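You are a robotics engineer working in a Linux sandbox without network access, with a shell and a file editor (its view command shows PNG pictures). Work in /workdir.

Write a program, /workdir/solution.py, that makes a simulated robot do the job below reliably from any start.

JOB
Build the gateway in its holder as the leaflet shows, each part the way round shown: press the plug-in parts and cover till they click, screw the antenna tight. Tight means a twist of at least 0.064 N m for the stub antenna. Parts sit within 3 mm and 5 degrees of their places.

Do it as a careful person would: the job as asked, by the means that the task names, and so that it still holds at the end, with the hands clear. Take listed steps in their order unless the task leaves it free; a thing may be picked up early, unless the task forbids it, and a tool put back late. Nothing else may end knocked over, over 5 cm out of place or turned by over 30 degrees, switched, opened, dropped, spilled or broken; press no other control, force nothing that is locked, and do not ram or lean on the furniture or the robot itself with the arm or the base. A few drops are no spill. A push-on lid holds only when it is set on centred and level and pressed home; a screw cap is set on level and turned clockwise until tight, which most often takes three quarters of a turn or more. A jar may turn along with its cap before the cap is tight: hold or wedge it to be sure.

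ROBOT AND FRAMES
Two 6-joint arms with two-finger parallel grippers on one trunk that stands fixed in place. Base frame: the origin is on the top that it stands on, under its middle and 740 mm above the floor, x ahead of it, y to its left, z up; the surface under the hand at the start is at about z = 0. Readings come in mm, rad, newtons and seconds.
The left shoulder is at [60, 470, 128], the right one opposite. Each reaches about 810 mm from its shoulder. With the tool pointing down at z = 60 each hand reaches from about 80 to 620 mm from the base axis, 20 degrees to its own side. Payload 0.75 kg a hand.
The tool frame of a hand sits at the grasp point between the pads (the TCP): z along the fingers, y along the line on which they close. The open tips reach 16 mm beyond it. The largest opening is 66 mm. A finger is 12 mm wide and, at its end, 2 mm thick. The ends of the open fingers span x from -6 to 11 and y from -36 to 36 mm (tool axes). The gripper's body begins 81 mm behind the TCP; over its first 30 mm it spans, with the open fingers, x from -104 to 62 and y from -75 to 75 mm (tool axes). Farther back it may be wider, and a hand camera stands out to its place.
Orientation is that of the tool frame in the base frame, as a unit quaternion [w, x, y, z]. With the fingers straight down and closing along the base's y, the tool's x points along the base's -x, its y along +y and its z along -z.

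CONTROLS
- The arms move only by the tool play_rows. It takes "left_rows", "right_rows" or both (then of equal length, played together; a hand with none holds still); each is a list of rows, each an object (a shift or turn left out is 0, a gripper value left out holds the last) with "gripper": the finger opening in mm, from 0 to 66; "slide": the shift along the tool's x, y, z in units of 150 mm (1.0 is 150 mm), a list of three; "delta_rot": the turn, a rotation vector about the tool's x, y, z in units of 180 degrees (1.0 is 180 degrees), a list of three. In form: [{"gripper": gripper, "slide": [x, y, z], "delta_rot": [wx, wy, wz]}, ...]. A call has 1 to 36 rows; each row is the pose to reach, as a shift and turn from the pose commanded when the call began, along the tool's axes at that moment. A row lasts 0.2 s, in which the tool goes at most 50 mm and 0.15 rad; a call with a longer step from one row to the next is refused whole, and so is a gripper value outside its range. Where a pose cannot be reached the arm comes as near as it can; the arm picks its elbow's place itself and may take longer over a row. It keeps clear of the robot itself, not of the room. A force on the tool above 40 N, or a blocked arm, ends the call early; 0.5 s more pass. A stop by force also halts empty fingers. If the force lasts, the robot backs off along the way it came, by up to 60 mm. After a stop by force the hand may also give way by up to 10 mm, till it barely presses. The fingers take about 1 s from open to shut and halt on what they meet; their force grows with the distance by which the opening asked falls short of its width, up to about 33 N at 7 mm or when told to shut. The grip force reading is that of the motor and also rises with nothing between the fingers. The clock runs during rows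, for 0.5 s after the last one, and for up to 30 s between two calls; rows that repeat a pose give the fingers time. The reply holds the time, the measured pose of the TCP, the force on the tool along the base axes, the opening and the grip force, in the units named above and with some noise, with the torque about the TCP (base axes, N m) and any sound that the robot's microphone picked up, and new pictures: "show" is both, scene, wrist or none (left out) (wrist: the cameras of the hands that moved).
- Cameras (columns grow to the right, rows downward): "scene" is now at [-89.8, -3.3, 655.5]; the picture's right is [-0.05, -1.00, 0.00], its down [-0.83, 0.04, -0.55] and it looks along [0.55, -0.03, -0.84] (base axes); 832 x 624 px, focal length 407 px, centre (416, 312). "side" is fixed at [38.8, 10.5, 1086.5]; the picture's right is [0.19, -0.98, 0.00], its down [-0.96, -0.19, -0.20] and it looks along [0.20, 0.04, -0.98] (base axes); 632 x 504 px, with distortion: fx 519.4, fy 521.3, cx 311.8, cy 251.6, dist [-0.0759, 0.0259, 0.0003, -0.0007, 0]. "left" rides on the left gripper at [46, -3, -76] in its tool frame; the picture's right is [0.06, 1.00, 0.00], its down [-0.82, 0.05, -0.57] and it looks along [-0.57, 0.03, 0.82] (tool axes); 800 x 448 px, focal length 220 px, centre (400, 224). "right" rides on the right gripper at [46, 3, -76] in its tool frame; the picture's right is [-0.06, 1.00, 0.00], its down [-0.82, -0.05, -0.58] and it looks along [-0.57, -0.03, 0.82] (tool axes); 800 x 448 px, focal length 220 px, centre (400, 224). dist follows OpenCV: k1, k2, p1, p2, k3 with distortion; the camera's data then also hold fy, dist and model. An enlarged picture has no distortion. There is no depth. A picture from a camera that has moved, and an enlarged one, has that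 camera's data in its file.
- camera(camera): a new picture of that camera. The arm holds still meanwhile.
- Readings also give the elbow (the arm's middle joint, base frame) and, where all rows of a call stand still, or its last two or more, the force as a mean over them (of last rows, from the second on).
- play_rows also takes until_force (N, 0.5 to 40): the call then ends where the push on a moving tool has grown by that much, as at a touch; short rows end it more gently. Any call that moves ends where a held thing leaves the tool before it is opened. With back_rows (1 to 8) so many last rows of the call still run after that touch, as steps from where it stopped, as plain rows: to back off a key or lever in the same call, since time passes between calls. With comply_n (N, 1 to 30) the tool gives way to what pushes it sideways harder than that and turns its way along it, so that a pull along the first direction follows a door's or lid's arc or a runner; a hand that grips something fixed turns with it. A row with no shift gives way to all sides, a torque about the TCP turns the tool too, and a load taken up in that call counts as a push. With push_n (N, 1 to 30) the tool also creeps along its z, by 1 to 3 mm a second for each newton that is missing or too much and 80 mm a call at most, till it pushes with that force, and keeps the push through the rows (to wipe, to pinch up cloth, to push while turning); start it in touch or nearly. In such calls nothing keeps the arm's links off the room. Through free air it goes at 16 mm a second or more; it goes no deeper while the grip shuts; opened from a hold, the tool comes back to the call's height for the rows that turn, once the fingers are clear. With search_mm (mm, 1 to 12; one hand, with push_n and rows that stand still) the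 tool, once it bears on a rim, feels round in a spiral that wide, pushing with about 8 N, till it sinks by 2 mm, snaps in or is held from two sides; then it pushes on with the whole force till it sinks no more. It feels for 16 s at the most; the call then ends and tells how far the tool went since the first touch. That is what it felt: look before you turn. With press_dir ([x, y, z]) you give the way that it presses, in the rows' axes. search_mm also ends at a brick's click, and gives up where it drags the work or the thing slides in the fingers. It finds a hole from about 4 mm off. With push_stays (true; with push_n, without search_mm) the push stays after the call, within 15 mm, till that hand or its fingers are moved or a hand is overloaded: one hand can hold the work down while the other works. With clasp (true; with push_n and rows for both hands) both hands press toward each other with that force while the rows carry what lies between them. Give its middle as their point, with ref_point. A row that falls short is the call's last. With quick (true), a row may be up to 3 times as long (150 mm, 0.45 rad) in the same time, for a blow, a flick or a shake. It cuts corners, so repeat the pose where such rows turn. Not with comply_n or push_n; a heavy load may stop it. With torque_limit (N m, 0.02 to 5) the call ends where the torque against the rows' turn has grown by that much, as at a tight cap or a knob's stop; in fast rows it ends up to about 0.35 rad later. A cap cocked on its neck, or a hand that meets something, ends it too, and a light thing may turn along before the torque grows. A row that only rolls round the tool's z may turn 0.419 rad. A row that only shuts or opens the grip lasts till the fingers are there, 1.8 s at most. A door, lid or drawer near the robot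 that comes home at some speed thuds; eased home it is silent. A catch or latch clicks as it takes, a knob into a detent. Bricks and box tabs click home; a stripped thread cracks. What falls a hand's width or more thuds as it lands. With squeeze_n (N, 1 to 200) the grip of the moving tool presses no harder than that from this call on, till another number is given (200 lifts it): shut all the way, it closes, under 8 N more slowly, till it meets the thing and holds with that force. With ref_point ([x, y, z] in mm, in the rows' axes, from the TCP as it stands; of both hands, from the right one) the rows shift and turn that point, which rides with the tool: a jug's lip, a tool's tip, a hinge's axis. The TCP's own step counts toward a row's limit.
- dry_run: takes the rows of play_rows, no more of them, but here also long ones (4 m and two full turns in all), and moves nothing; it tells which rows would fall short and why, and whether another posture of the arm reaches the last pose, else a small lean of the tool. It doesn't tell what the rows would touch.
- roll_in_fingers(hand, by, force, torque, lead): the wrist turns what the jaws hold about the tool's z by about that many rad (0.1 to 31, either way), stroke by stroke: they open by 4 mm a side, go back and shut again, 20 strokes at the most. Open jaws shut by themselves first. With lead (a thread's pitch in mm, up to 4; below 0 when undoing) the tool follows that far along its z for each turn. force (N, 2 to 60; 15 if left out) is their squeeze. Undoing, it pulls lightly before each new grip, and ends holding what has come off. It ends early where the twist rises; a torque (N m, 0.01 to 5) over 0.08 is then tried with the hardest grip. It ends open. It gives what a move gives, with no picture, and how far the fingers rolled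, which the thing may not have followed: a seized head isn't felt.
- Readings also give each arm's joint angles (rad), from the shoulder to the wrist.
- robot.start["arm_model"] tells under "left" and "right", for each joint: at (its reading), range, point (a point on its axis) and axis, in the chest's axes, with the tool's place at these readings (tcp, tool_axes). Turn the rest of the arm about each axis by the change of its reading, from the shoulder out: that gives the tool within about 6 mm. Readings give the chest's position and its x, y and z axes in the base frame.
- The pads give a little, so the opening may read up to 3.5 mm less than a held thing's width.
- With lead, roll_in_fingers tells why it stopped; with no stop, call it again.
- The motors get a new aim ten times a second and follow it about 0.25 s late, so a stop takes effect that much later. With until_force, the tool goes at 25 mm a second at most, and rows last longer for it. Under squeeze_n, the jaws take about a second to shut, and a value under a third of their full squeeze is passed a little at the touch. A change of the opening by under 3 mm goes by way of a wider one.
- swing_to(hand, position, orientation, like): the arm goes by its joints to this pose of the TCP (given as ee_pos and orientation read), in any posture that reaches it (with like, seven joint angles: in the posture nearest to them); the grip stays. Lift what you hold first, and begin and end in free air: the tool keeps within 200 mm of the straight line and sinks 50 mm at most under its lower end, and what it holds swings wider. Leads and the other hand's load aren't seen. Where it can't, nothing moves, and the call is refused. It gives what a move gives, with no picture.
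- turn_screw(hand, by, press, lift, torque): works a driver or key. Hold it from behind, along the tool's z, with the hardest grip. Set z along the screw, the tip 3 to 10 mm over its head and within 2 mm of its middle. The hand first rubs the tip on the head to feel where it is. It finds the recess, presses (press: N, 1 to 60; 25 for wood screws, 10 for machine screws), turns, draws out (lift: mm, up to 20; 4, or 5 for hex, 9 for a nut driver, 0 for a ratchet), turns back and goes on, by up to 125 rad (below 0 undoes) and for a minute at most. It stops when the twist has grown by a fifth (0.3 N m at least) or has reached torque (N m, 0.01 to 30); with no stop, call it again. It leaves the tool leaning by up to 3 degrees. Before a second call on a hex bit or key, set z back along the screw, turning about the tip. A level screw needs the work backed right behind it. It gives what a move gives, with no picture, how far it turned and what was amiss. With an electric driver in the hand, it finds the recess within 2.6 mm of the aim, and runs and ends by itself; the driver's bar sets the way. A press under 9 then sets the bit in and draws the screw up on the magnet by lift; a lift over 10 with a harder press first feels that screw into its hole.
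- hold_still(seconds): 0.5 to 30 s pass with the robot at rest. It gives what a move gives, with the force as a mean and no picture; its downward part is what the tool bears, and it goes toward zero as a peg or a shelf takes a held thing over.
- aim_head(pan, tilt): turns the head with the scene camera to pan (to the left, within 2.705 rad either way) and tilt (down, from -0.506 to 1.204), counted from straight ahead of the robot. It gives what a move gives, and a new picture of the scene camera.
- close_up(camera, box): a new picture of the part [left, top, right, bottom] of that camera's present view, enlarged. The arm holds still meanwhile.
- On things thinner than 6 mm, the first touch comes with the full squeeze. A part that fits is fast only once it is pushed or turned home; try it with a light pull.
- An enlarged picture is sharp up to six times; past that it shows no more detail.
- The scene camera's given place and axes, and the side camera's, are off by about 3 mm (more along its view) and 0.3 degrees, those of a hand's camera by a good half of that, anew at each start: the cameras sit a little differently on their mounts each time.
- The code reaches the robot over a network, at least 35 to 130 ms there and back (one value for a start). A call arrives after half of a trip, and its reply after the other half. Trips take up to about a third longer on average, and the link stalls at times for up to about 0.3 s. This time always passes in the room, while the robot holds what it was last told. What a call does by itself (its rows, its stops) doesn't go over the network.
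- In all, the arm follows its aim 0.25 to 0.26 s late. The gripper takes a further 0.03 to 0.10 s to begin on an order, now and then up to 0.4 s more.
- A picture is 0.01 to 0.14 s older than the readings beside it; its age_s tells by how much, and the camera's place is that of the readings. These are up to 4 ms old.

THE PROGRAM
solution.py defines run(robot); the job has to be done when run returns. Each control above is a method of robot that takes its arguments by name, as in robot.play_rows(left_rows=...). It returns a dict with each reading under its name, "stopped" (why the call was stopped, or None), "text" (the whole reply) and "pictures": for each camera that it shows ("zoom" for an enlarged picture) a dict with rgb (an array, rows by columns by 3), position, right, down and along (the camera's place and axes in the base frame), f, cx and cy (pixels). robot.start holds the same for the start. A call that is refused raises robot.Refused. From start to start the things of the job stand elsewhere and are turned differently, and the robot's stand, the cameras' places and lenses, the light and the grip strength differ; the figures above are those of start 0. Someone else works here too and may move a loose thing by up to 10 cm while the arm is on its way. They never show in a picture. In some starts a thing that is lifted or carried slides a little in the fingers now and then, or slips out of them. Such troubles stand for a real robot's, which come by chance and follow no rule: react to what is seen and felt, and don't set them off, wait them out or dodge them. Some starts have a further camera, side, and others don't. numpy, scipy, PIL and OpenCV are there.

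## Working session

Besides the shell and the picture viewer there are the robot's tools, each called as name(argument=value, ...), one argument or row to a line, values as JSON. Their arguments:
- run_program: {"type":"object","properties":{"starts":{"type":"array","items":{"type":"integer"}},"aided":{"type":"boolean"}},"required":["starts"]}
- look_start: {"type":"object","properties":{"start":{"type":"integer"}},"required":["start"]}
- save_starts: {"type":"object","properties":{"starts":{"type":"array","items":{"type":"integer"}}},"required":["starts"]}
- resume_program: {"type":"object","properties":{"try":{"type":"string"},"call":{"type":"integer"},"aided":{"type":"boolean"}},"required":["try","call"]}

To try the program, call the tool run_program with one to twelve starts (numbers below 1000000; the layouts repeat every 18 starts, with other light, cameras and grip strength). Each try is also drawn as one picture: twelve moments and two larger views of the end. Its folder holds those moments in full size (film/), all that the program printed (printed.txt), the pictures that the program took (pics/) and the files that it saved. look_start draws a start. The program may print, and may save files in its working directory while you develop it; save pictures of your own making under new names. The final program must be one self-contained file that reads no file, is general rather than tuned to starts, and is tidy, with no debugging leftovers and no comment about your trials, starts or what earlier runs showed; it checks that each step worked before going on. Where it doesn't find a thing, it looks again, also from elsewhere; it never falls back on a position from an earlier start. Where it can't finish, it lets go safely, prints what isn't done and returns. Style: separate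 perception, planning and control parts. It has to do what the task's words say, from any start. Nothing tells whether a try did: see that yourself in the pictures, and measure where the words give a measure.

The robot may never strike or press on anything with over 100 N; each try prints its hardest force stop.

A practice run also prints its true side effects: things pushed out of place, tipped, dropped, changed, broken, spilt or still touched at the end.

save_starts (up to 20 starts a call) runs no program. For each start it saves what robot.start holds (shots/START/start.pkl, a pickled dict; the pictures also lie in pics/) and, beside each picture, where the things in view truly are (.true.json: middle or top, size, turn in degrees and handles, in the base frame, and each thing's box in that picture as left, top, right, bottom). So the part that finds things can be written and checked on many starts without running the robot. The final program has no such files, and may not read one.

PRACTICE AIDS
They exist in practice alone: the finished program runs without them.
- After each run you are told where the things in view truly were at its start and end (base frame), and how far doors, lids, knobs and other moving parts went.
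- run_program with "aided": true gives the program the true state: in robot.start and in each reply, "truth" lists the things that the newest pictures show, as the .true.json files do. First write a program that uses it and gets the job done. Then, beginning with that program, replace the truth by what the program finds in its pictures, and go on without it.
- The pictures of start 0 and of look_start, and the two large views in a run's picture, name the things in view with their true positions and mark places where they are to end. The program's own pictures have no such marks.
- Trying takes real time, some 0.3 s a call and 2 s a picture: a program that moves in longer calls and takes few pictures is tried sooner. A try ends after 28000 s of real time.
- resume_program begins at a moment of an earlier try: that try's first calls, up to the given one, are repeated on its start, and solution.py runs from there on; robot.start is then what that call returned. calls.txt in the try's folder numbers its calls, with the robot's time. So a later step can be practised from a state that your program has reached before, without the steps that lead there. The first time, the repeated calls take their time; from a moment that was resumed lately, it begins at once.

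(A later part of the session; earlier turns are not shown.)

View /workdir/runs/042_start15/film.png

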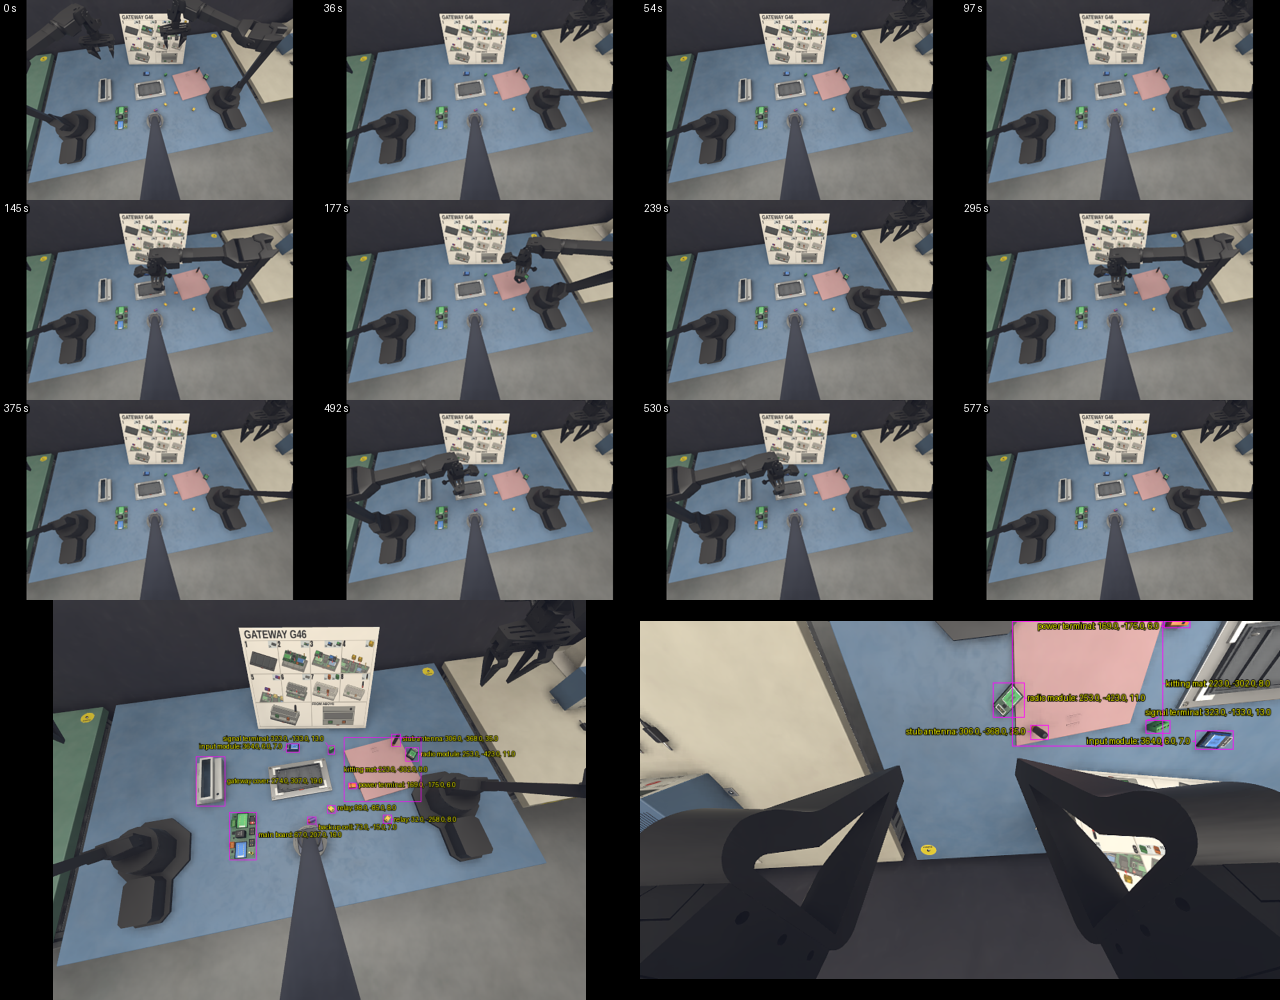

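```bash
cd /workdir; wc -l src/*.py; cat src/i_job.py
```

```text
    88 src/a_geometry.py
    92 src/b_model.py
   288 src/c_parts.py
   224 src/d_fit.py
   225 src/e_find.py
   170 src/f_eyes.py
   349 src/g_plan.py
   267 src/h_arm.py
   410 src/i_job.py
  2113 total
# ======================================================================================
# The job
# ======================================================================================

MOST_SETBACKS, MOST_MOVES = 14, 45
DOWN = np.array([0.0, 0.0, -10.0])
OUTSIDE = (SIGNAL, POWER, ANTENNA)
BY_SIZE = [LEAFLET, HOLDER, BOARD, COVER, ANTENNA, INPUT, RADIO, RELAY, CELL, SIGNAL, POWER]


class Hold:
    """A part between the fingers: its pose in the tool's frame, and where it was taken from."""

    def __init__(self, part, move, in_tool):
        self.part, self.kind, self.move, self.arm = part, part.kind, move, move.arm
        self.in_tool, self.source = in_tool, part.pose

    @property
    def pose(self):
        return self.arm.tool @ self.in_tool

    def tool_for(self, place, above=0.0):
        return shift(z=above) @ place @ inverse(self.in_tool)

    def is_firm(self):
        return -5 < self.arm.gap - self.move.grip.width < 2.5


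class Job:
    def __init__(self, robot):
        self.robot, self.eyes = robot, Eyes(robot)
        self.arms = [Arm(robot, side) for side in ("left", "right")]
        self.leaflet, self.holder = Thing(LEAFLET), Thing(HOLDER)
        self.parts = [Thing(kind, seat) for kind, seat in STEPS]
        self.things = [self.leaflet, self.holder] + self.parts
        self.stand = stand_model([arm.chain.shoulder for arm in self.arms], self.eyes.lenses["scene"].pose[:3, 3])
        self.planner = Planner(self.arms, self.stand, self.things)
        self.working, self.map, self.hold, self.attempts = set(self.arms), None, None, []

    def do(self):
        for arm in self.arms:
            self.eyes.find_mount(arm)
        self.build()

    def build(self):
        setbacks, surveyed = 0, self.map is not None
        for _ in range(MOST_MOVES):
            part = next((part for part in self.parts if not part.fitted), None)
            if part is None or setbacks > MOST_SETBACKS:
                break
            self.attempts = []
            try:
                if not surveyed:
                    self.survey(part)
                surveyed = True
                self.advance(part)
            except (Setback, self.robot.Refused) as setback:
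                print(f"Setback with the {part.kind.name}: {setback}")
                setbacks, surveyed = setbacks + 1, False
                part.tried += self.attempts[-1:]
                self.recover()
        self.recover()
        missing = [part.kind.name for part in self.parts if not part.fitted]
        print("Not fitted: " + ", ".join(missing) if missing else "The gateway is built.")

    # ---- Getting about ----

    def go(self, arm, tool, gap=None):
        """Takes a hand, with what it holds, through free air to a pose."""
        hold = self.hold if self.hold is not None and self.hold.arm is arm else None
        load = () if hold is None else (hold.part, hold.in_tool)
        waypoints = self.planner.route(arm, tool, max(gap or 0, arm.gap), *load)
        if waypoints is None:
            raise Setback("no clear way for the hand")
        self.working.add(arm)
        arm.travel(waypoints, gap, 55.0 if hold is None else 36.0)

    def park(self, arm):
        if arm in self.working:
            side = math.copysign(1, arm.chain.shoulder[1])
            self.go(arm, shift(*(arm.chain.shoulder + (200, 40 * side, 170))) @ about("y", 180), 66)
            self.working.discard(arm)

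    def employ(self, arm):
        for other in self.arms:
            if other is not arm:
                self.park(other)
        if not arm.calibrated and self.holder.pose is not None:
            toward = (self.holder.pose[:3, 3] - arm.chain.shoulder) * (1, 1, 0)
            spot = arm.chain.shoulder * (1, 1, 0) + unit(toward) * min(np.linalg.norm(toward) - 10, 520) + UP * 125
            self.go(arm, shift(*spot) @ about("z", heading(toward)) @ about("y", 180), 66)
            self.take_bearings(arm, leeway=30)

    def recover(self):
        """Lays down what is held, and takes both hands out of the way."""
        for attempt in range(4):
            try:
                if self.hold is not None:
                    self.put_back(self.hold, attempt)
                for arm in list(self.working):
                    arm.relax()
                    if arm.tool[2, 3] < 90:
                        arm.glide(arm.tool @ shift(z=-30), stride=8)
                    self.park(arm)
                    arm.calibrated = False
                return
            except (Setback, self.robot.Refused) as setback:
                print(f"Setback while clearing the hands: {setback}")

    def put_back(self, hold, attempt):
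        """Sets a part down where it came from or, if that has failed, on what is straight below it."""
        arm = hold.arm
        hold.part.snapped |= arm.clicked
        arm.relax()
        if arm.gap < 4:
            hold.part.pose, self.hold = hold.pose, None
            hold.part.lose()
        elif hold.part.snapped or apart(hold.pose, hold.source)[0] < 7 or attempt > 1:
            self.let_go(hold, hold.move.release)
        elif attempt == 0:
            arm.glide(shift(z=max(0.0, 75 - hold.kind.lowest(hold.pose))) @ arm.tool, stride=8)
            self.set_down(hold, hold.source)
        else:
            arm.descend(shift(z=-hold.kind.lowest(hold.pose)) @ arm.tool, beyond=20)
            self.let_go(hold, hold.move.release)

    # ---- Looking ----

    def survey(self, wanted=None):
        """Finds all loose things anew. What the scene camera does not show is looked for with the hands' cameras."""
        before = {part: part.pose for part in self.parts if not part.fitted and part is not wanted}
        for part in self.parts:
            if not part.fitted:
                part.lose()
        for arm in self.arms:
            self.park(arm)
        search = Search(self.eyes.whole("scene"), functools.partial(self.eyes.close_up, "scene"), self.things,
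                        [(self.stand, np.eye(4))])
        for thing in self.missing():
            search.find(thing)
        for part, place in before.items():
            if part.pose is None and place is not None and not search.is_taken(part.kind, place):
                part.pose = place
        self.map = search.map
        self.sweep()
        for thing in self.missing():
            thing.not_at = []

    def missing(self):
        return sorted((thing for thing in self.things if thing.pose is None), key=lambda t: BY_SIZE.index(t.kind))

    def sweep(self):
        """Looks down on one stretch of the table after another while a part or the holder is missing."""
        spots = [np.array([x, y, 0.0]) for x in (150, 370) for y in (-330, -110, 110, 330)]
        while spots and (wanted := [thing for thing in self.missing() if thing.kind is not LEAFLET]):
            last = wanted[0].lost_at
            spot = spots.pop(0 if last is None else int(np.argmin([np.linalg.norm(spot - last) for spot in spots])))
            arm = min(self.arms, key=lambda arm: np.linalg.norm(spot - arm.chain.shoulder))
            outward = (spot - arm.chain.shoulder) * (1, 1, 0)
            self.employ(arm)
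            self.go(arm, shift(*(spot + UP * 150 + unit(outward) * 40)) @ about("z", heading(outward)) @ about("y", 190), 66)
            view, fingers = self.eyes.from_hand(arm)
            search = Search(view, lambda points: self.eyes.from_hand(arm, points)[0], self.things,
                            [(self.stand, np.eye(4))] + fingers, radius=380)
            for thing in wanted:
                search.find(thing)

    def assembly(self, for_kind=None):
        """What has been built so far as one kind of thing, with most trust in what the next part goes onto."""
        model = Model()
        model.add(HOLDER.model, np.eye(4), 1.0 if for_kind in (None, BOARD, COVER) else 0.1)
        for part in self.parts:
            if part.fitted:
                model.add(part.kind.model, part.seat, 0.5 if part.kind.small else 1.0)
        return Kind("gateway", model, {})

    def take_bearings(self, arm, for_kind=None, load=(), leeway=0):
        """Measures where the tool truly is from how its camera sees the holder, unless that view is doubtful."""
        fit = self.eyes.fixed(arm, self.assembly(for_kind), self.holder.pose, load, leeway)
        distance, angle = apart(fit.pose, self.holder.pose)
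        if fit.score > 0.35 and fit.doubt()[0] < 1 and distance < leeway + 5 and angle < 2.5 + leeway / 4:
            arm.calibrate(self.holder.pose @ inverse(fit.pose) @ arm.tool)
        elif not arm.calibrated:
            raise Setback("the hand's camera does not make out the holder")

    def measure(self, hold, place):
        """Measures how a part sits in the fingers. Tells whether it can be brought to a place like that."""
        fit = self.eyes.held(hold.arm, hold.kind, hold.in_tool)
        in_tool = inverse(hold.arm.tool) @ fit.pose
        if hold.kind.axis is not None:
            in_tool = hold.kind.rolled_like(in_tool, hold.in_tool)
        if fit.score < 0.4 or not self.planner.allows(hold.arm, place @ inverse(in_tool), hold.part):
            return False
        hold.in_tool = in_tool
        return hold.is_firm()

    def is_on_holder(self, part):
        middle = apply(inverse(self.holder.pose), part.middle)
        return bool(np.all(np.abs(middle[:2]) < HOLDER.size[:2] / 2 + 15))

    # ---- Taking a part ----

    def advance(self, part):
        """Makes one move with a part: to its seat if that can be done, else to where it can be gripped better."""
        if part.pose is None or self.holder.pose is None:
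            raise Setback("it was not found")
        move = self.inspect(part)
        part.snapped &= move.in_guides
        if part.snapped:
            self.check(move.arm, part)
            return
        if move.in_guides and part.kind is ANTENNA:
            self.tighten(part, move)
            return
        hold = self.grip(part, move)
        if move.in_guides and self.seat(hold):
            self.finish(hold)
            return
        hold.arm.glide(hold.tool_for(part.pose, part.kind.entry + HOVER), stride=8)
        if not hold.is_firm():
            raise Setback("it did not come along")
        if move.final:
            self.fit(hold)
        else:
            self.set_down(hold, move.target)

    def inspect(self, part):
        """Brings a hand over a part, and settles on a move from what that hand's camera shows."""
        seat, surveyed, rehearsed = self.holder.pose @ part.seat, part.middle, None
        move = self.planner.plan(part, seat, self.map.is_bare)
        for _ in range(5):
            if move is None:
                part.not_at.append(part.middle)
                raise Setback("there is no way to grip it")
            arm, on_holder = move.arm, self.is_on_holder(part)
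            self.attempts.append((arm, part.pose @ move.grip.tool))
            self.employ(arm)
            if self.needs_rehearsal(part, move, rehearsed):
                self.rehearse(part, move)
                rehearsed = move
            self.go(arm, look_pose(part.kind, part.pose @ move.grip.tool), min(move.grip.width + 30, 66))
            if on_holder:
                self.take_bearings(arm, part.kind, [(part.kind.model, part.pose)], leeway=12)
            seen = self.eyes.lying(arm, part, self.things)
            if seen is None:
                part.not_at.append(part.middle)
                raise Setback("it is not where it was")
            part.pose, part.not_at = seen, []
            drift = part.middle - surveyed
            drift *= np.linalg.norm(drift) < 15 and not on_holder
            move = self.planner.plan(part, seat, self.map.is_bare, arm, shift(*drift))
            if move is not None and move.arm is arm and not self.needs_rehearsal(part, move, rehearsed):
                distance, angle = apart(look_pose(part.kind, part.pose @ move.grip.tool), arm.tool)
                if distance < 30 and angle < 16:
                    return move
        raise Setback("it does not keep still")

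    def needs_rehearsal(self, part, move, rehearsed):
        if part.kind.small or not move.final or self.is_on_holder(part):
            return False
        return rehearsed is None or rehearsed.arm is not move.arm or apart(rehearsed.grip.tool, move.grip.tool)[1] > 15

    def rehearse(self, part, move):
        """Takes bearings with the empty hand over the seat of a part so big that it will block the camera's view."""
        self.go(move.arm, shift(z=part.kind.entry + HOVER - 8) @ move.target @ move.grip.tool, 66)
        for leeway in (12, 0):
            self.take_bearings(move.arm, part.kind, leeway=leeway)

    def grip(self, part, move):
        arm, kind = move.arm, part.kind
        grasp = part.pose @ move.grip.tool
        standoff = FINGERTIP[2] - apply(inverse(move.grip.tool), kind.corners)[:, 2].min() + 4
        standoff, onward = shift(z=-min(standoff, 24)), grasp[:3, 2] * 10
        arm.settle(grasp @ standoff, onward, 2.5, move.opening)
        fit = self.eyes.again(arm, kind, part.pose, placed(self.things, without=part))
        if fit.score < 0.4:
            raise Setback("it is no longer under the hand")
        part.pose = fit.pose
        grasp = part.pose @ move.grip.tool
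        if arm.miss(grasp @ standoff) > 1.0:
            arm.settle(grasp @ standoff, onward, 1.0)
        arm.clicked = False
        arm.glide(grasp, stride=6)
        self.hold = Hold(part, move, inverse(move.grip.tool))
        arm.set_gap(0)
        self.hold.in_tool[[0, 2], 3] = apply(inverse(arm.tool), part.pose[:3, 3])[[0, 2]]
        if not self.hold.is_firm():
            raise Setback("the fingers do not hold it as planned")
        return self.hold

    def let_go(self, hold, gap):
        arm = hold.arm
        hold.part.pose = hold.pose
        arm.set_gap(gap)
        self.hold = None
        arm.glide(look_pose(hold.kind, arm.tool), stride=8)

    def set_down(self, hold, place):
        arm = hold.arm
        self.go(arm, hold.tool_for(place, HOVER))
        arm.glide(hold.tool_for(place, 12 if self.measure(hold, place) else HOVER - 4), stride=5)
        arm.descend(hold.tool_for(place), beyond=20)
        self.let_go(hold, hold.move.grip.width + 12)

    # ---- Fitting a part ----

    def fit(self, hold):
        """Takes a part over its seat, aims it by the hand's camera and seats it. It keeps off the cover's walls."""
        arm, kind, seat = hold.arm, hold.kind, hold.move.target
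        aside = self.holder.pose[:3, 1] * math.copysign(6, hold.part.seat[1, 3]) * (kind in OUTSIDE)
        self.go(arm, shift(*aside) @ hold.tool_for(seat, kind.entry + HOVER))
        self.aim_at(hold, seat, leeway=12)
        if kind in OUTSIDE:
            arm.glide(shift(*aside) @ hold.tool_for(seat, kind.entry + 10), stride=6)
        for _ in range(3):
            arm.settle(hold.tool_for(seat, kind.entry + 4), DOWN - aside, 1.5)
            self.aim_at(hold, seat)
            arm.settle(hold.tool_for(seat, kind.entry + 3), DOWN - aside / 2, 0.65)
            if self.seat(hold):
                self.finish(hold)
                return
            arm.relax()
            arm.glide(hold.tool_for(seat, kind.entry + 8), stride=5)
        raise Setback("it does not go into its seat")

    def aim_at(self, hold, seat, leeway=0):
        if not self.measure(hold, seat):
            raise Setback("it does not sit in the fingers as planned")
        if hold.kind.small:
            self.take_bearings(hold.arm, hold.kind, [(hold.kind.model, hold.pose)], leeway)

    def seat(self, hold):
        """Brings a part down into its seat. Tells whether it went home; a wedged part is let go, not pulled out."""
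        arm, kind = hold.arm, hold.kind
        tool, point = hold.tool_for(hold.move.target), hold.in_tool[:3, 3]

        def is_above(height):
            return not arm.clicked and arm.tool[2, 3] - tool[2, 3] > height

        arm.descend(shift(z=kind.proud) @ tool)
        for radius in (1.5, 2.5):
            if is_above(kind.proud + 1.2):
                arm.centre(tool, point, 2)
            if is_above(kind.proud + 1.2):
                arm.bear(tool, point, 4, radius)
                arm.descend(shift(z=kind.proud) @ tool)
        if not kind.clicks:
            return not is_above(kind.proud + 2)
        for rubbed in (False, True):
            if rubbed and not arm.clicked:
                arm.bear(tool, point, 8, 1.2)
            for force in np.arange(6, kind.force + 1, 4):
                if is_above(1.2) or kind.wedges:
                    arm.centre(tool, point, 3)
                if not arm.clicked and arm.force[2] < 30 and (force < 12 or not is_above(kind.proud + 3)):
                    arm.bear(tool, point, force)
        if kind.wedges and not arm.clicked and not is_above(kind.proud):
            self.let_go(hold, hold.move.release)
            raise Setback("it does not click")
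        return arm.clicked

    def finish(self, hold):
        """Lets a seated part go. The antenna's thread is started first, if the hand stands in line with it."""
        arm, part = hold.arm, hold.part
        part.snapped = arm.clicked and hold.kind.clicks
        in_line = hold.kind is ANTENNA and hold.move.grip.axial
        if in_line:
            arm.bear(hold.tool_for(hold.move.target), hold.in_tool[:3, 3], 4)
            arm.roll(2.6)
        self.let_go(hold, hold.move.release)
        if in_line:
            self.tighten(part, hold.move)
        elif hold.kind is not ANTENNA:
            self.check(arm, part)

    def tighten(self, part, move):
        """Screws the antenna, which stands on its post, tight."""
        arm, seat = move.arm, self.holder.pose @ part.seat
        grasp = min((shift(z=1) @ place @ move.grip.tool for place in seats_of(ANTENNA, seat)),
                    key=lambda tool: apart(tool, arm.tool)[1] + arm.chain.strain(arm.aim(tool)) * 10)
        arm.settle(shift(z=30) @ grasp, DOWN, 2.0, move.opening)
        self.take_bearings(arm, ANTENNA, [(ANTENNA.model, part.pose)])
        fit = self.eyes.again(arm, ANTENNA, part.pose, [(self.assembly().model, self.holder.pose)])
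        if fit.score < 0.35 or not is_in_guides(ANTENNA, seat, fit.pose):
            raise Setback("it does not stand on its post")
        opening = move.grip.width + 12
        arm.settle(grasp, DOWN, 0.8)
        arm.set_gap(opening)
        tight = arm.screw(opening, 1.25 * ANTENNA_TORQUE)
        arm.glide(shift(z=LOOK_BACK[True]) @ arm.tool, stride=8)
        if not tight:
            raise Setback("it does not get tight")
        self.check(arm, part)

    def check(self, arm, part):
        """Counts a part as fitted if the camera of the hand that has just let it go shows it in its seat."""
        kind = part.kind
        seat = nearest_seat(kind, self.holder.pose @ part.seat, part.pose)
        self.take_bearings(arm, kind, [(kind.model, seat)], leeway=6)
        fit = self.eyes.again(arm, kind, seat, [(self.assembly().model, self.holder.pose)])
        if fit.score < 0.35:
            raise Setback("it is not seen in its place")
        aside, above, angle = offset_from(kind, seat, fit.pose)
        slack = 1.0 if not kind.small and not part.snapped else 2.0
        part.fitted = max(aside, abs(above)) < 2.2 * slack and angle < (12 if kind.small else 2.2 * slack)
        part.pose, part.snapped = seat if part.fitted else fit.pose, part.snapped and part.fitted


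def run(robot):
    Job(robot).do()
```

```bash
cd /workdir; cat src/g_plan.py
```

```text
# ======================================================================================
# Planning: reach, clearance, grips and routes
# ======================================================================================

FAR = 30.0
LOOK_BACK = {True: 40.0, False: 60.0}
HOVER = 28.0
STEEPEST = 56.0
LANES = ((0, 0, 700), (110, 0, 700), (110, 260, 700), (130, 260, 470), (180, 260, 470), (130, 260, 370),
         (220, 260, 330), (330, 260, 300))


class Chain:
    """An arm's kinematics. The joints are waist, shoulder and elbow, and the wrist's twist, pitch and roll."""

    LOW, HIGH = np.array([-2.4, -1.0, 0.36, -1.7, 0.25, -2.93]), np.array([2.4, 1.35, 2.75, 1.7, 2.1, 2.93])
    RESERVE = np.array([0.2, 0.05, 0.15, 0.2, 0.08, 0.1])

    def __init__(self, description, chest):
        points = np.vstack([np.array(description["point"], float)[[1, 3, 5]], description["tcp"]])
        self.base = chest @ shift(*points[0])
        self.upper, self.fore, self.hand = (float(length) for length in np.linalg.norm(np.diff(points, axis=0), axis=1))
        self.shoulder, self.to_base = self.base[:3, 3], inverse(self.base)

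    def tool_at(self, joints):
        waist, shoulder, elbow, twist, pitch, roll = np.degrees(joints)
        return (self.base @ about("z", waist) @ about("y", shoulder) @ shift(z=self.upper) @ about("y", elbow)
                @ shift(z=self.fore) @ about("z", twist) @ about("y", pitch) @ about("z", roll) @ shift(z=self.hand))

    def joints_for(self, tool):
        """The joints for a pose; for one beyond reach, those of the stretched arm."""
        local = self.to_base @ tool
        x, y, z = local[:3, 3] - self.hand * local[:3, 2]
        waist, out = math.atan2(y, x), math.hypot(x, y)
        cosine = (out ** 2 + z ** 2 - self.upper ** 2 - self.fore ** 2) / (2 * self.upper * self.fore)
        elbow = math.acos(max(-1.0, min(cosine, 1.0)))
        shoulder = math.atan2(out, z) - math.atan2(self.fore * math.sin(elbow), self.upper + self.fore * math.cos(elbow))
        rest = (turn((0, 0, waist)) @ turn((0, shoulder + elbow, 0))).T @ local[:3, :3]
        return np.array([waist, shoulder, elbow, math.atan2(rest[1, 2], rest[0, 2]),
                         math.acos(max(-1.0, min(rest[2, 2], 1.0))), math.atan2(rest[2, 1], -rest[2, 0])])

    def jacobian(self, joints, point=(0, 0, 0)):
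        """How a point of the tool's frame shifts and turns with each joint."""
        here = self.tool_at(joints) @ shift(*point)
        return np.array([difference(self.tool_at(joints + step) @ shift(*point), here) for step in np.eye(6) * 1e-4]).T * 1e4

    def strain(self, joints):
        """A cost that grows near the limits of the joints and is infinite beyond them."""
        spare = np.minimum(joints - self.LOW, self.HIGH - joints)
        return math.inf if spare.min() < 0 else float(np.sum(np.maximum(1 - spare / 0.4, 0) ** 2) * 3)


class Bulk:
    """A model's solids and points on their edges, for measuring clearance."""

    def __init__(self, model, spacing):
        solids = [solid for solid in model.solids if not solid.flat]
        self.normals = np.vstack([solid.normals for solid in solids])
        self.offsets = np.concatenate([solid.offsets for solid in solids])
        self.firsts = np.cumsum([0] + [len(solid.offsets) for solid in solids[:-1]])
        self.points = model.skin(spacing)
        self.low, self.high = self.points.min(0) - FAR, self.points.max(0) + FAR

    def distance(self, points):
        near = points[np.all((points > self.low) & (points < self.high), axis=1)]
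        if not len(near):
            return FAR
        return min(FAR, float(np.maximum.reduceat(near @ self.normals.T - self.offsets, self.firsts, axis=1).min()))

    def clearance(self, other, other_in_self):
        return min(self.distance(apply(other_in_self, other.points)),
                   other.distance(apply(inverse(other_in_self), self.points)))


@functools.lru_cache(maxsize=None)
def bulk_of(kind):
    return Bulk(kind.bulk, 3.0 if kind.small else 20.0 if kind is LEAFLET else 6.0)


@functools.lru_cache(maxsize=None)
def finger_bulk(gap):
    return Bulk(finger_model(gap), 4.0)


GRIPPER_BULK = Bulk(gripper_model(), 14.0)


class Room:
    """All that a hand has to keep clear of."""

    def __init__(self, stand, things, without=None, offset=np.eye(4)):
        self.obstacles = [(stand, inverse(offset))] + [(bulk_of(thing.kind), inverse(offset @ thing.pose))
                                                       for thing in things
                                                       if thing.pose is not None and thing is not without]

    def clearance(self, bulk, place, floor=0.0):
        points = apply(place, bulk.points)
        nearest = float(points[:, 2].min()) - floor
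        for obstacle, to_obstacle in self.obstacles:
            nearest = min(nearest, obstacle.clearance(bulk, to_obstacle @ place))
        return min(nearest, FAR)

    def crowding(self, tool, gap, floor=0.0):
        """A cost that grows as a hand comes near things and is infinite where it would touch them."""
        fingers = self.clearance(finger_bulk(round(gap)), tool, floor)
        body = self.clearance(GRIPPER_BULK, tool, floor + 3)
        if fingers < 0.3 or body < 4:
            return math.inf
        return 4 * max(1 - fingers / 4, 0) ** 2 + 6 * max(1 - body / 22, 0) ** 2


class Grip:
    """One way to hold a part: the tool's pose in the part's frame."""

    def __init__(self, tool, width, spare, cost):
        self.tool, self.width, self.spare, self.cost = tool, width, spare, cost
        self.axial = lean(-tool[:3, 2]) < 1


@functools.lru_cache(maxsize=None)
def grips_of(kind):
    grips, over = [], about("y", 180)
    for centre, axis, width, spare, poorness in kind.holds:
        yaws = range(0, 360, 30) if kind is ANTENNA else (90, 270) if axis == "x" else (0, 180)
        tilts = range(-180, 180, 10) if kind.small else range(-30, 31, 10)
        for yaw, tilt in itertools.product(yaws, (0, -40, 40, -50, 50, -90, 90) if kind is ANTENNA else tilts):
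            corner = 5 * abs(math.sin(math.radians(tilt))) * (abs(tilt) <= 60)
            tip = FINGERTIP * (0, 0, 1) if kind is ANTENNA and not tilt else FINGERTIP
            tool = shift(*centre) @ shift(z=corner) @ about("z", yaw) @ over @ about("y", tilt) @ shift(*-tip)
            if bulk_of(kind).clearance(finger_bulk(round(width + 4)), tool) > 0:
                cost = poorness + min(abs(tilt), 60) ** 2 / 800
                grips.append(Grip(tool, width, spare, cost + (12 if kind is ANTENNA and tilt else 0)))
    return grips


class Move:
    """How one arm takes a part from where it lies to its seat, or else to a better place on the table."""

    def __init__(self, arm, grip, target, final, cost):
        self.arm, self.grip, self.target, self.final, self.cost = arm, grip, target, final, cost
        self.opening = self.release = grip.width + 6
        self.in_guides = False


def is_upright(tool):
    """Whether a tool points down steeply enough, with its fingers about level."""
    return tool[2, 2] < -math.cos(math.radians(STEEPEST)) and abs(tool[2, 1]) < 0.55


def toward_body(arm, tool):
    """The way from a hand to the mast or its arm's foot if it is near one of them, else None."""
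    for axis, radius in ((arm.chain.shoulder, 195), (np.zeros(3), 170)):
        for way in (axis - apply(tool, [(0, 0, 0), (0, 0, -110)])) * (1, 1, 0):
            if np.linalg.norm(way) < radius:
                return unit(way)
    return None


def look_pose(kind, grasp):
    return grasp @ shift(z=-LOOK_BACK[kind.small])


def stations(kind, grasp):
    """The poses of a hand that takes a part: looking, gripping, and lifting."""
    return look_pose(kind, grasp), grasp, shift(z=kind.entry + HOVER) @ grasp


def seats_of(kind, seat):
    """The poses in which a part sits the right way round in its seat."""
    return [seat @ about("z", yaw) for yaw in range(0, 360, 30 if kind is ANTENNA else kind.period)]


def nearest_seat(kind, seat, place):
    return min(seats_of(kind, seat), key=lambda other: apart(other, place)[1])


def offset_from(kind, seat, place):
    """How far a part is from its seat: sideways (mm), upward (mm) and by turn (degrees)."""
    local = inverse(seat) @ place
    axis = kind.axis
    angle = (apart(nearest_seat(kind, seat, place), place)[1] if axis is None
             else math.degrees(math.acos(np.clip(local[axis, axis], -1, 1))))
    step = apply(local, kind.middle) - kind.middle
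    return float(np.linalg.norm(step[:2])), float(step[2]), angle


def is_in_guides(kind, seat, place):
    """Whether a small part stands in its socket or on its post, so that it only needs to be made fast."""
    aside, above, angle = offset_from(kind, seat, place)
    slack = 3.0 if kind.wedges else 2.0 if kind is ANTENNA else 1.0
    return kind.small and aside < 1.8 * slack and angle < 4 * slack and above < kind.entry + 1


class Planner:
    """Chooses the arm, the grip and, where no single move will do, a place to set the part down between."""

    def __init__(self, arms, stand, things):
        self.arms, self.stand, self.things = arms, Bulk(stand, 15.0), things

    def room(self, without=None, offset=np.eye(4)):
        return Room(self.stand, self.things, without, offset)

    def reach(self, arm, grip, kind, place):
        """The cost of holding a part at a pose and above it, leaving aside what is in the way."""
        tool = place @ grip.tool
        if not is_upright(tool):
            return math.inf
        stretch = max(np.linalg.norm((tool[:3, 3] - arm.chain.shoulder)[:2]) - 560, 0) / 20
        return max(arm.chain.strain(arm.aim(p)) for p in stations(kind, tool)) + stretch + lean(-tool[:3, 2]) ** 2 / 1500

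    @staticmethod
    def meets_body(arm, kind, tool):
        """Whether the robot would keep a hand, with a little to spare, from holding a part at a pose or above it."""
        way = toward_body(arm, tool)
        if way is None:
            return False
        goals = [arm.aim(shift(*way * 5) @ place) for place in stations(kind, tool)]
        aloft = np.r_[goals[0][0], -0.1, 1.7, 0, 1.5, goals[0][5]]
        path = np.vstack([np.linspace(arm.goal, aloft, 7)[1:], np.linspace(aloft, goals[0], 5)[1:-1], goals])
        return arm.is_refused(path, len(goals))

    def allows(self, arm, tool, part):
        """Whether an arm that holds a part can take this pose without touching anything."""
        room = self.room(part)
        return (is_upright(tool) and arm.reaches(arm.aim(tool)) and room.clearance(GRIPPER_BULK, tool) > 2
                and room.clearance(finger_bulk(round(arm.gap + 2)), tool, -3.0) > -0.5)

    def ways(self, kind, places, room, spare):
        """All moves that can hold a part at one of these poses, by (arm, grip)."""
        moves = {}
        for arm, grip in itertools.product(self.arms, grips_of(kind)):
            costs = [self.reach(arm, grip, kind, place) for place in places]
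            for cost, place in sorted(zip(costs, places), key=lambda option: option[0])[:4]:
                if cost < math.inf:
                    tool, floor = place @ grip.tool, min(kind.lowest(place), 6.0)
                    cost += max(room.crowding(p, grip.width + spare, floor) for p in (tool, tool @ shift(z=-20)))
                    if cost < (moves[arm, grip].cost if (arm, grip) in moves else math.inf):
                        if not self.meets_body(arm, kind, tool):
                            moves[arm, grip] = Move(arm, grip, place, True, cost)
        return moves

    def plan(self, part, seat, bare, near=None, offset=np.eye(4)):
        """The next move for a part, or None. near is an arm that had best stay as it stands."""
        kind, room = part.kind, self.room(part)
        source_room = self.room(part, offset)
        picks = self.ways(kind, [part.pose], source_room, 6)
        for move in picks.values():
            grasp = part.pose @ move.grip.tool
            repeats = sum(arm is move.arm and np.all(np.less(apart(tool, grasp), (15, 8))) for arm, tool in part.tried)
            move.cost += move.grip.cost + 1.5 * repeats
            if near is not None:
                move.cost += 4 if move.arm is not near else min(apart(grasp, near.tool)[1] / 12, 4)
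        seated = is_in_guides(kind, seat, part.pose)
        fits = self.ways(kind, [nearest_seat(kind, seat, part.pose)] if seated else seats_of(kind, seat), room, 4)
        moves = [Move(*key, fits[key].target, True, picks[key].cost + fits[key].cost) for key in picks
                 if key in fits and (key[1].axial or not (seated and kind is ANTENNA))]
        if picks and not seated and min((move.cost for move in moves), default=math.inf) > (40 if kind is ANTENNA else 9):
            moves += self.detours(part, picks, fits, room, bare, needed=not moves)
        if not moves:
            return None
        move = min(moves, key=lambda m: m.cost)
        move.opening = self.opening(move.grip, part.pose, source_room, move.grip.spare)
        move.release, move.in_guides = self.opening(move.grip, move.target, room, 12), seated
        return move

    @staticmethod
    def opening(grip, place, room, most):
        """How wide the fingers may open round a part without coming near other things."""
        for spare in range(most, 6, -3):
            if room.clearance(finger_bulk(min(round(grip.width + spare), 66)), place @ grip.tool, -FAR) > 3:
                return grip.width + spare
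        return grip.width + 6

    def detours(self, part, picks, fits, room, bare, needed):
        """Moves that stand a part where it can be taken to its seat, or else lay it where it can be stood up."""
        kind, found = part.kind, []
        stages = [(kind.rests[0], list(fits.values()))] if kind is not ANTENNA else []
        for rest in kind.rests[1:] if needed else ():
            for side in (rest, inverse(rest)):
                stages.append((side, [Move(arm, grip, None, False, 8) for arm in self.arms for grip in grips_of(kind)
                                      if is_upright(grip.tool) and is_upright(side @ grip.tool)
                                      and (kind is not ANTENNA or (arm, grip) in fits)]))
        for rest, onward in stages:
            legs = [sorted((m for m in picks.values() if is_upright(rest @ m.grip.tool)), key=lambda m: m.cost)[:10],
                    sorted(onward, key=lambda m: m.cost + m.grip.cost)[:16]]
            if all(legs) and not found:
                found = self.stagings(kind, rest, legs, room, bare)
        return found

    def stagings(self, kind, rest, legs, room, bare):
        """Moves to bare spots where one of the first leg's grips sets a part down and one of the second's takes it."""
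        spots = [np.array([x, y, 0.0]) for x in range(70, 500, 35) for y in range(-420, 421, 35)]
        spots = [spot for spot in spots if all(any(220 < np.linalg.norm((spot - m.arm.chain.shoulder)[:2]) < 570
                                                   for m in leg) for leg in legs)]
        spots = [spot for spot in spots if bare(spot, 0.5 * kind.span + 14)]
        options, found = [], []
        for spot, yaw in itertools.product(spots[::len(spots) // 24 + 1], range(0, 360, 30)):
            place = kind.resting(rest, yaw, spot)
            ranked = [sorted(((m.cost + extra * m.grip.cost + self.reach(m.arm, m.grip, kind, place), m) for m in leg),
                             key=lambda entry: entry[0])[:3] for extra, leg in enumerate(legs)]
            options.append((sum(leg[0][0] for leg in ranked), place, ranked))
        for _, place, ranked in sorted(options, key=lambda option: option[0])[:50]:
            best = [min(((cost + room.crowding(place @ m.grip.tool, m.grip.width + 12), m) for cost, m in leg),
                        key=lambda entry: entry[0]) for leg in ranked]
            cost = best[0][0] + best[1][0] + 4 * (1 - room.clearance(bulk_of(kind), place, -FAR) / FAR)
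            if cost < math.inf and not any(self.meets_body(m.arm, kind, place @ m.grip.tool) for _, m in best):
                found.append(Move(best[0][1].arm, best[0][1].grip, place, False, cost + 6))
        return found

    def route(self, arm, tool, gap, part=None, in_tool=None):
        """Joint waypoints from where an arm is to a pose, clear of everything, or None."""
        room, start, end = self.room(part), arm.joints, arm.aim(tool)
        bulks = [(finger_bulk(round(gap)), np.eye(4)), (GRIPPER_BULK, np.eye(4))]
        bulks += [] if part is None else [(bulk_of(part.kind), in_tool)]
        best, best_spare = None, -math.inf
        for lane in LANES:
            waypoints = [start, self.in_lane(arm, start, *lane), self.in_lane(arm, end, *lane), end]
            legs = list(zip(waypoints, waypoints[1:]))
            poses = [arm.tool_at(joints) for a, b in legs
                     for joints in np.linspace(a, b, int(np.abs(b - a) @ (500, 500, 400, 120, 120, 80) / 25) + 2)[1:]]
            spare = math.inf
            for place in poses:
                wanted = min(22, 2 + 0.35 * min(apart(place, arm.tool)[0], apart(place, tool)[0]))
                spare = min([spare] + [room.clearance(bulk, place @ inner, 6.0) - wanted for bulk, inner in bulks])
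                if spare < best_spare:
                    break
            if spare > best_spare and any(toward_body(arm, place) is not None for place in poses):
                spare -= 100 * arm.is_refused(np.vstack([np.linspace(a, b, 11)[1:] for a, b in legs]), 30)
            if spare >= 0:
                return waypoints[1:]
            if spare > best_spare:
                best, best_spare = waypoints[1:], spare
        return best if best_spare > -14 else None

    @staticmethod
    def in_lane(arm, joints, height, nearest, farthest):
        """Joints that lift the tool to a height and bring it to a range of distances from the shoulder, within reach."""
        tool = arm.tool_at(joints)
        outward = (tool[:3, 3] - arm.chain.shoulder) * (1, 1, 0)
        distance = np.linalg.norm(outward)
        if tool[2, 3] >= height and nearest <= distance <= farthest:
            return joints
        for inward in np.arange(distance - np.clip(distance, nearest, farthest), distance - 150, 12):
            drawn = arm.aim(shift(*(UP * max(height - tool[2, 3], 0) - unit(outward) * inward)) @ tool)
            if arm.chain.strain(drawn) < math.inf and np.abs(drawn - joints).max() < 1.8:
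                return drawn
        return joints
```

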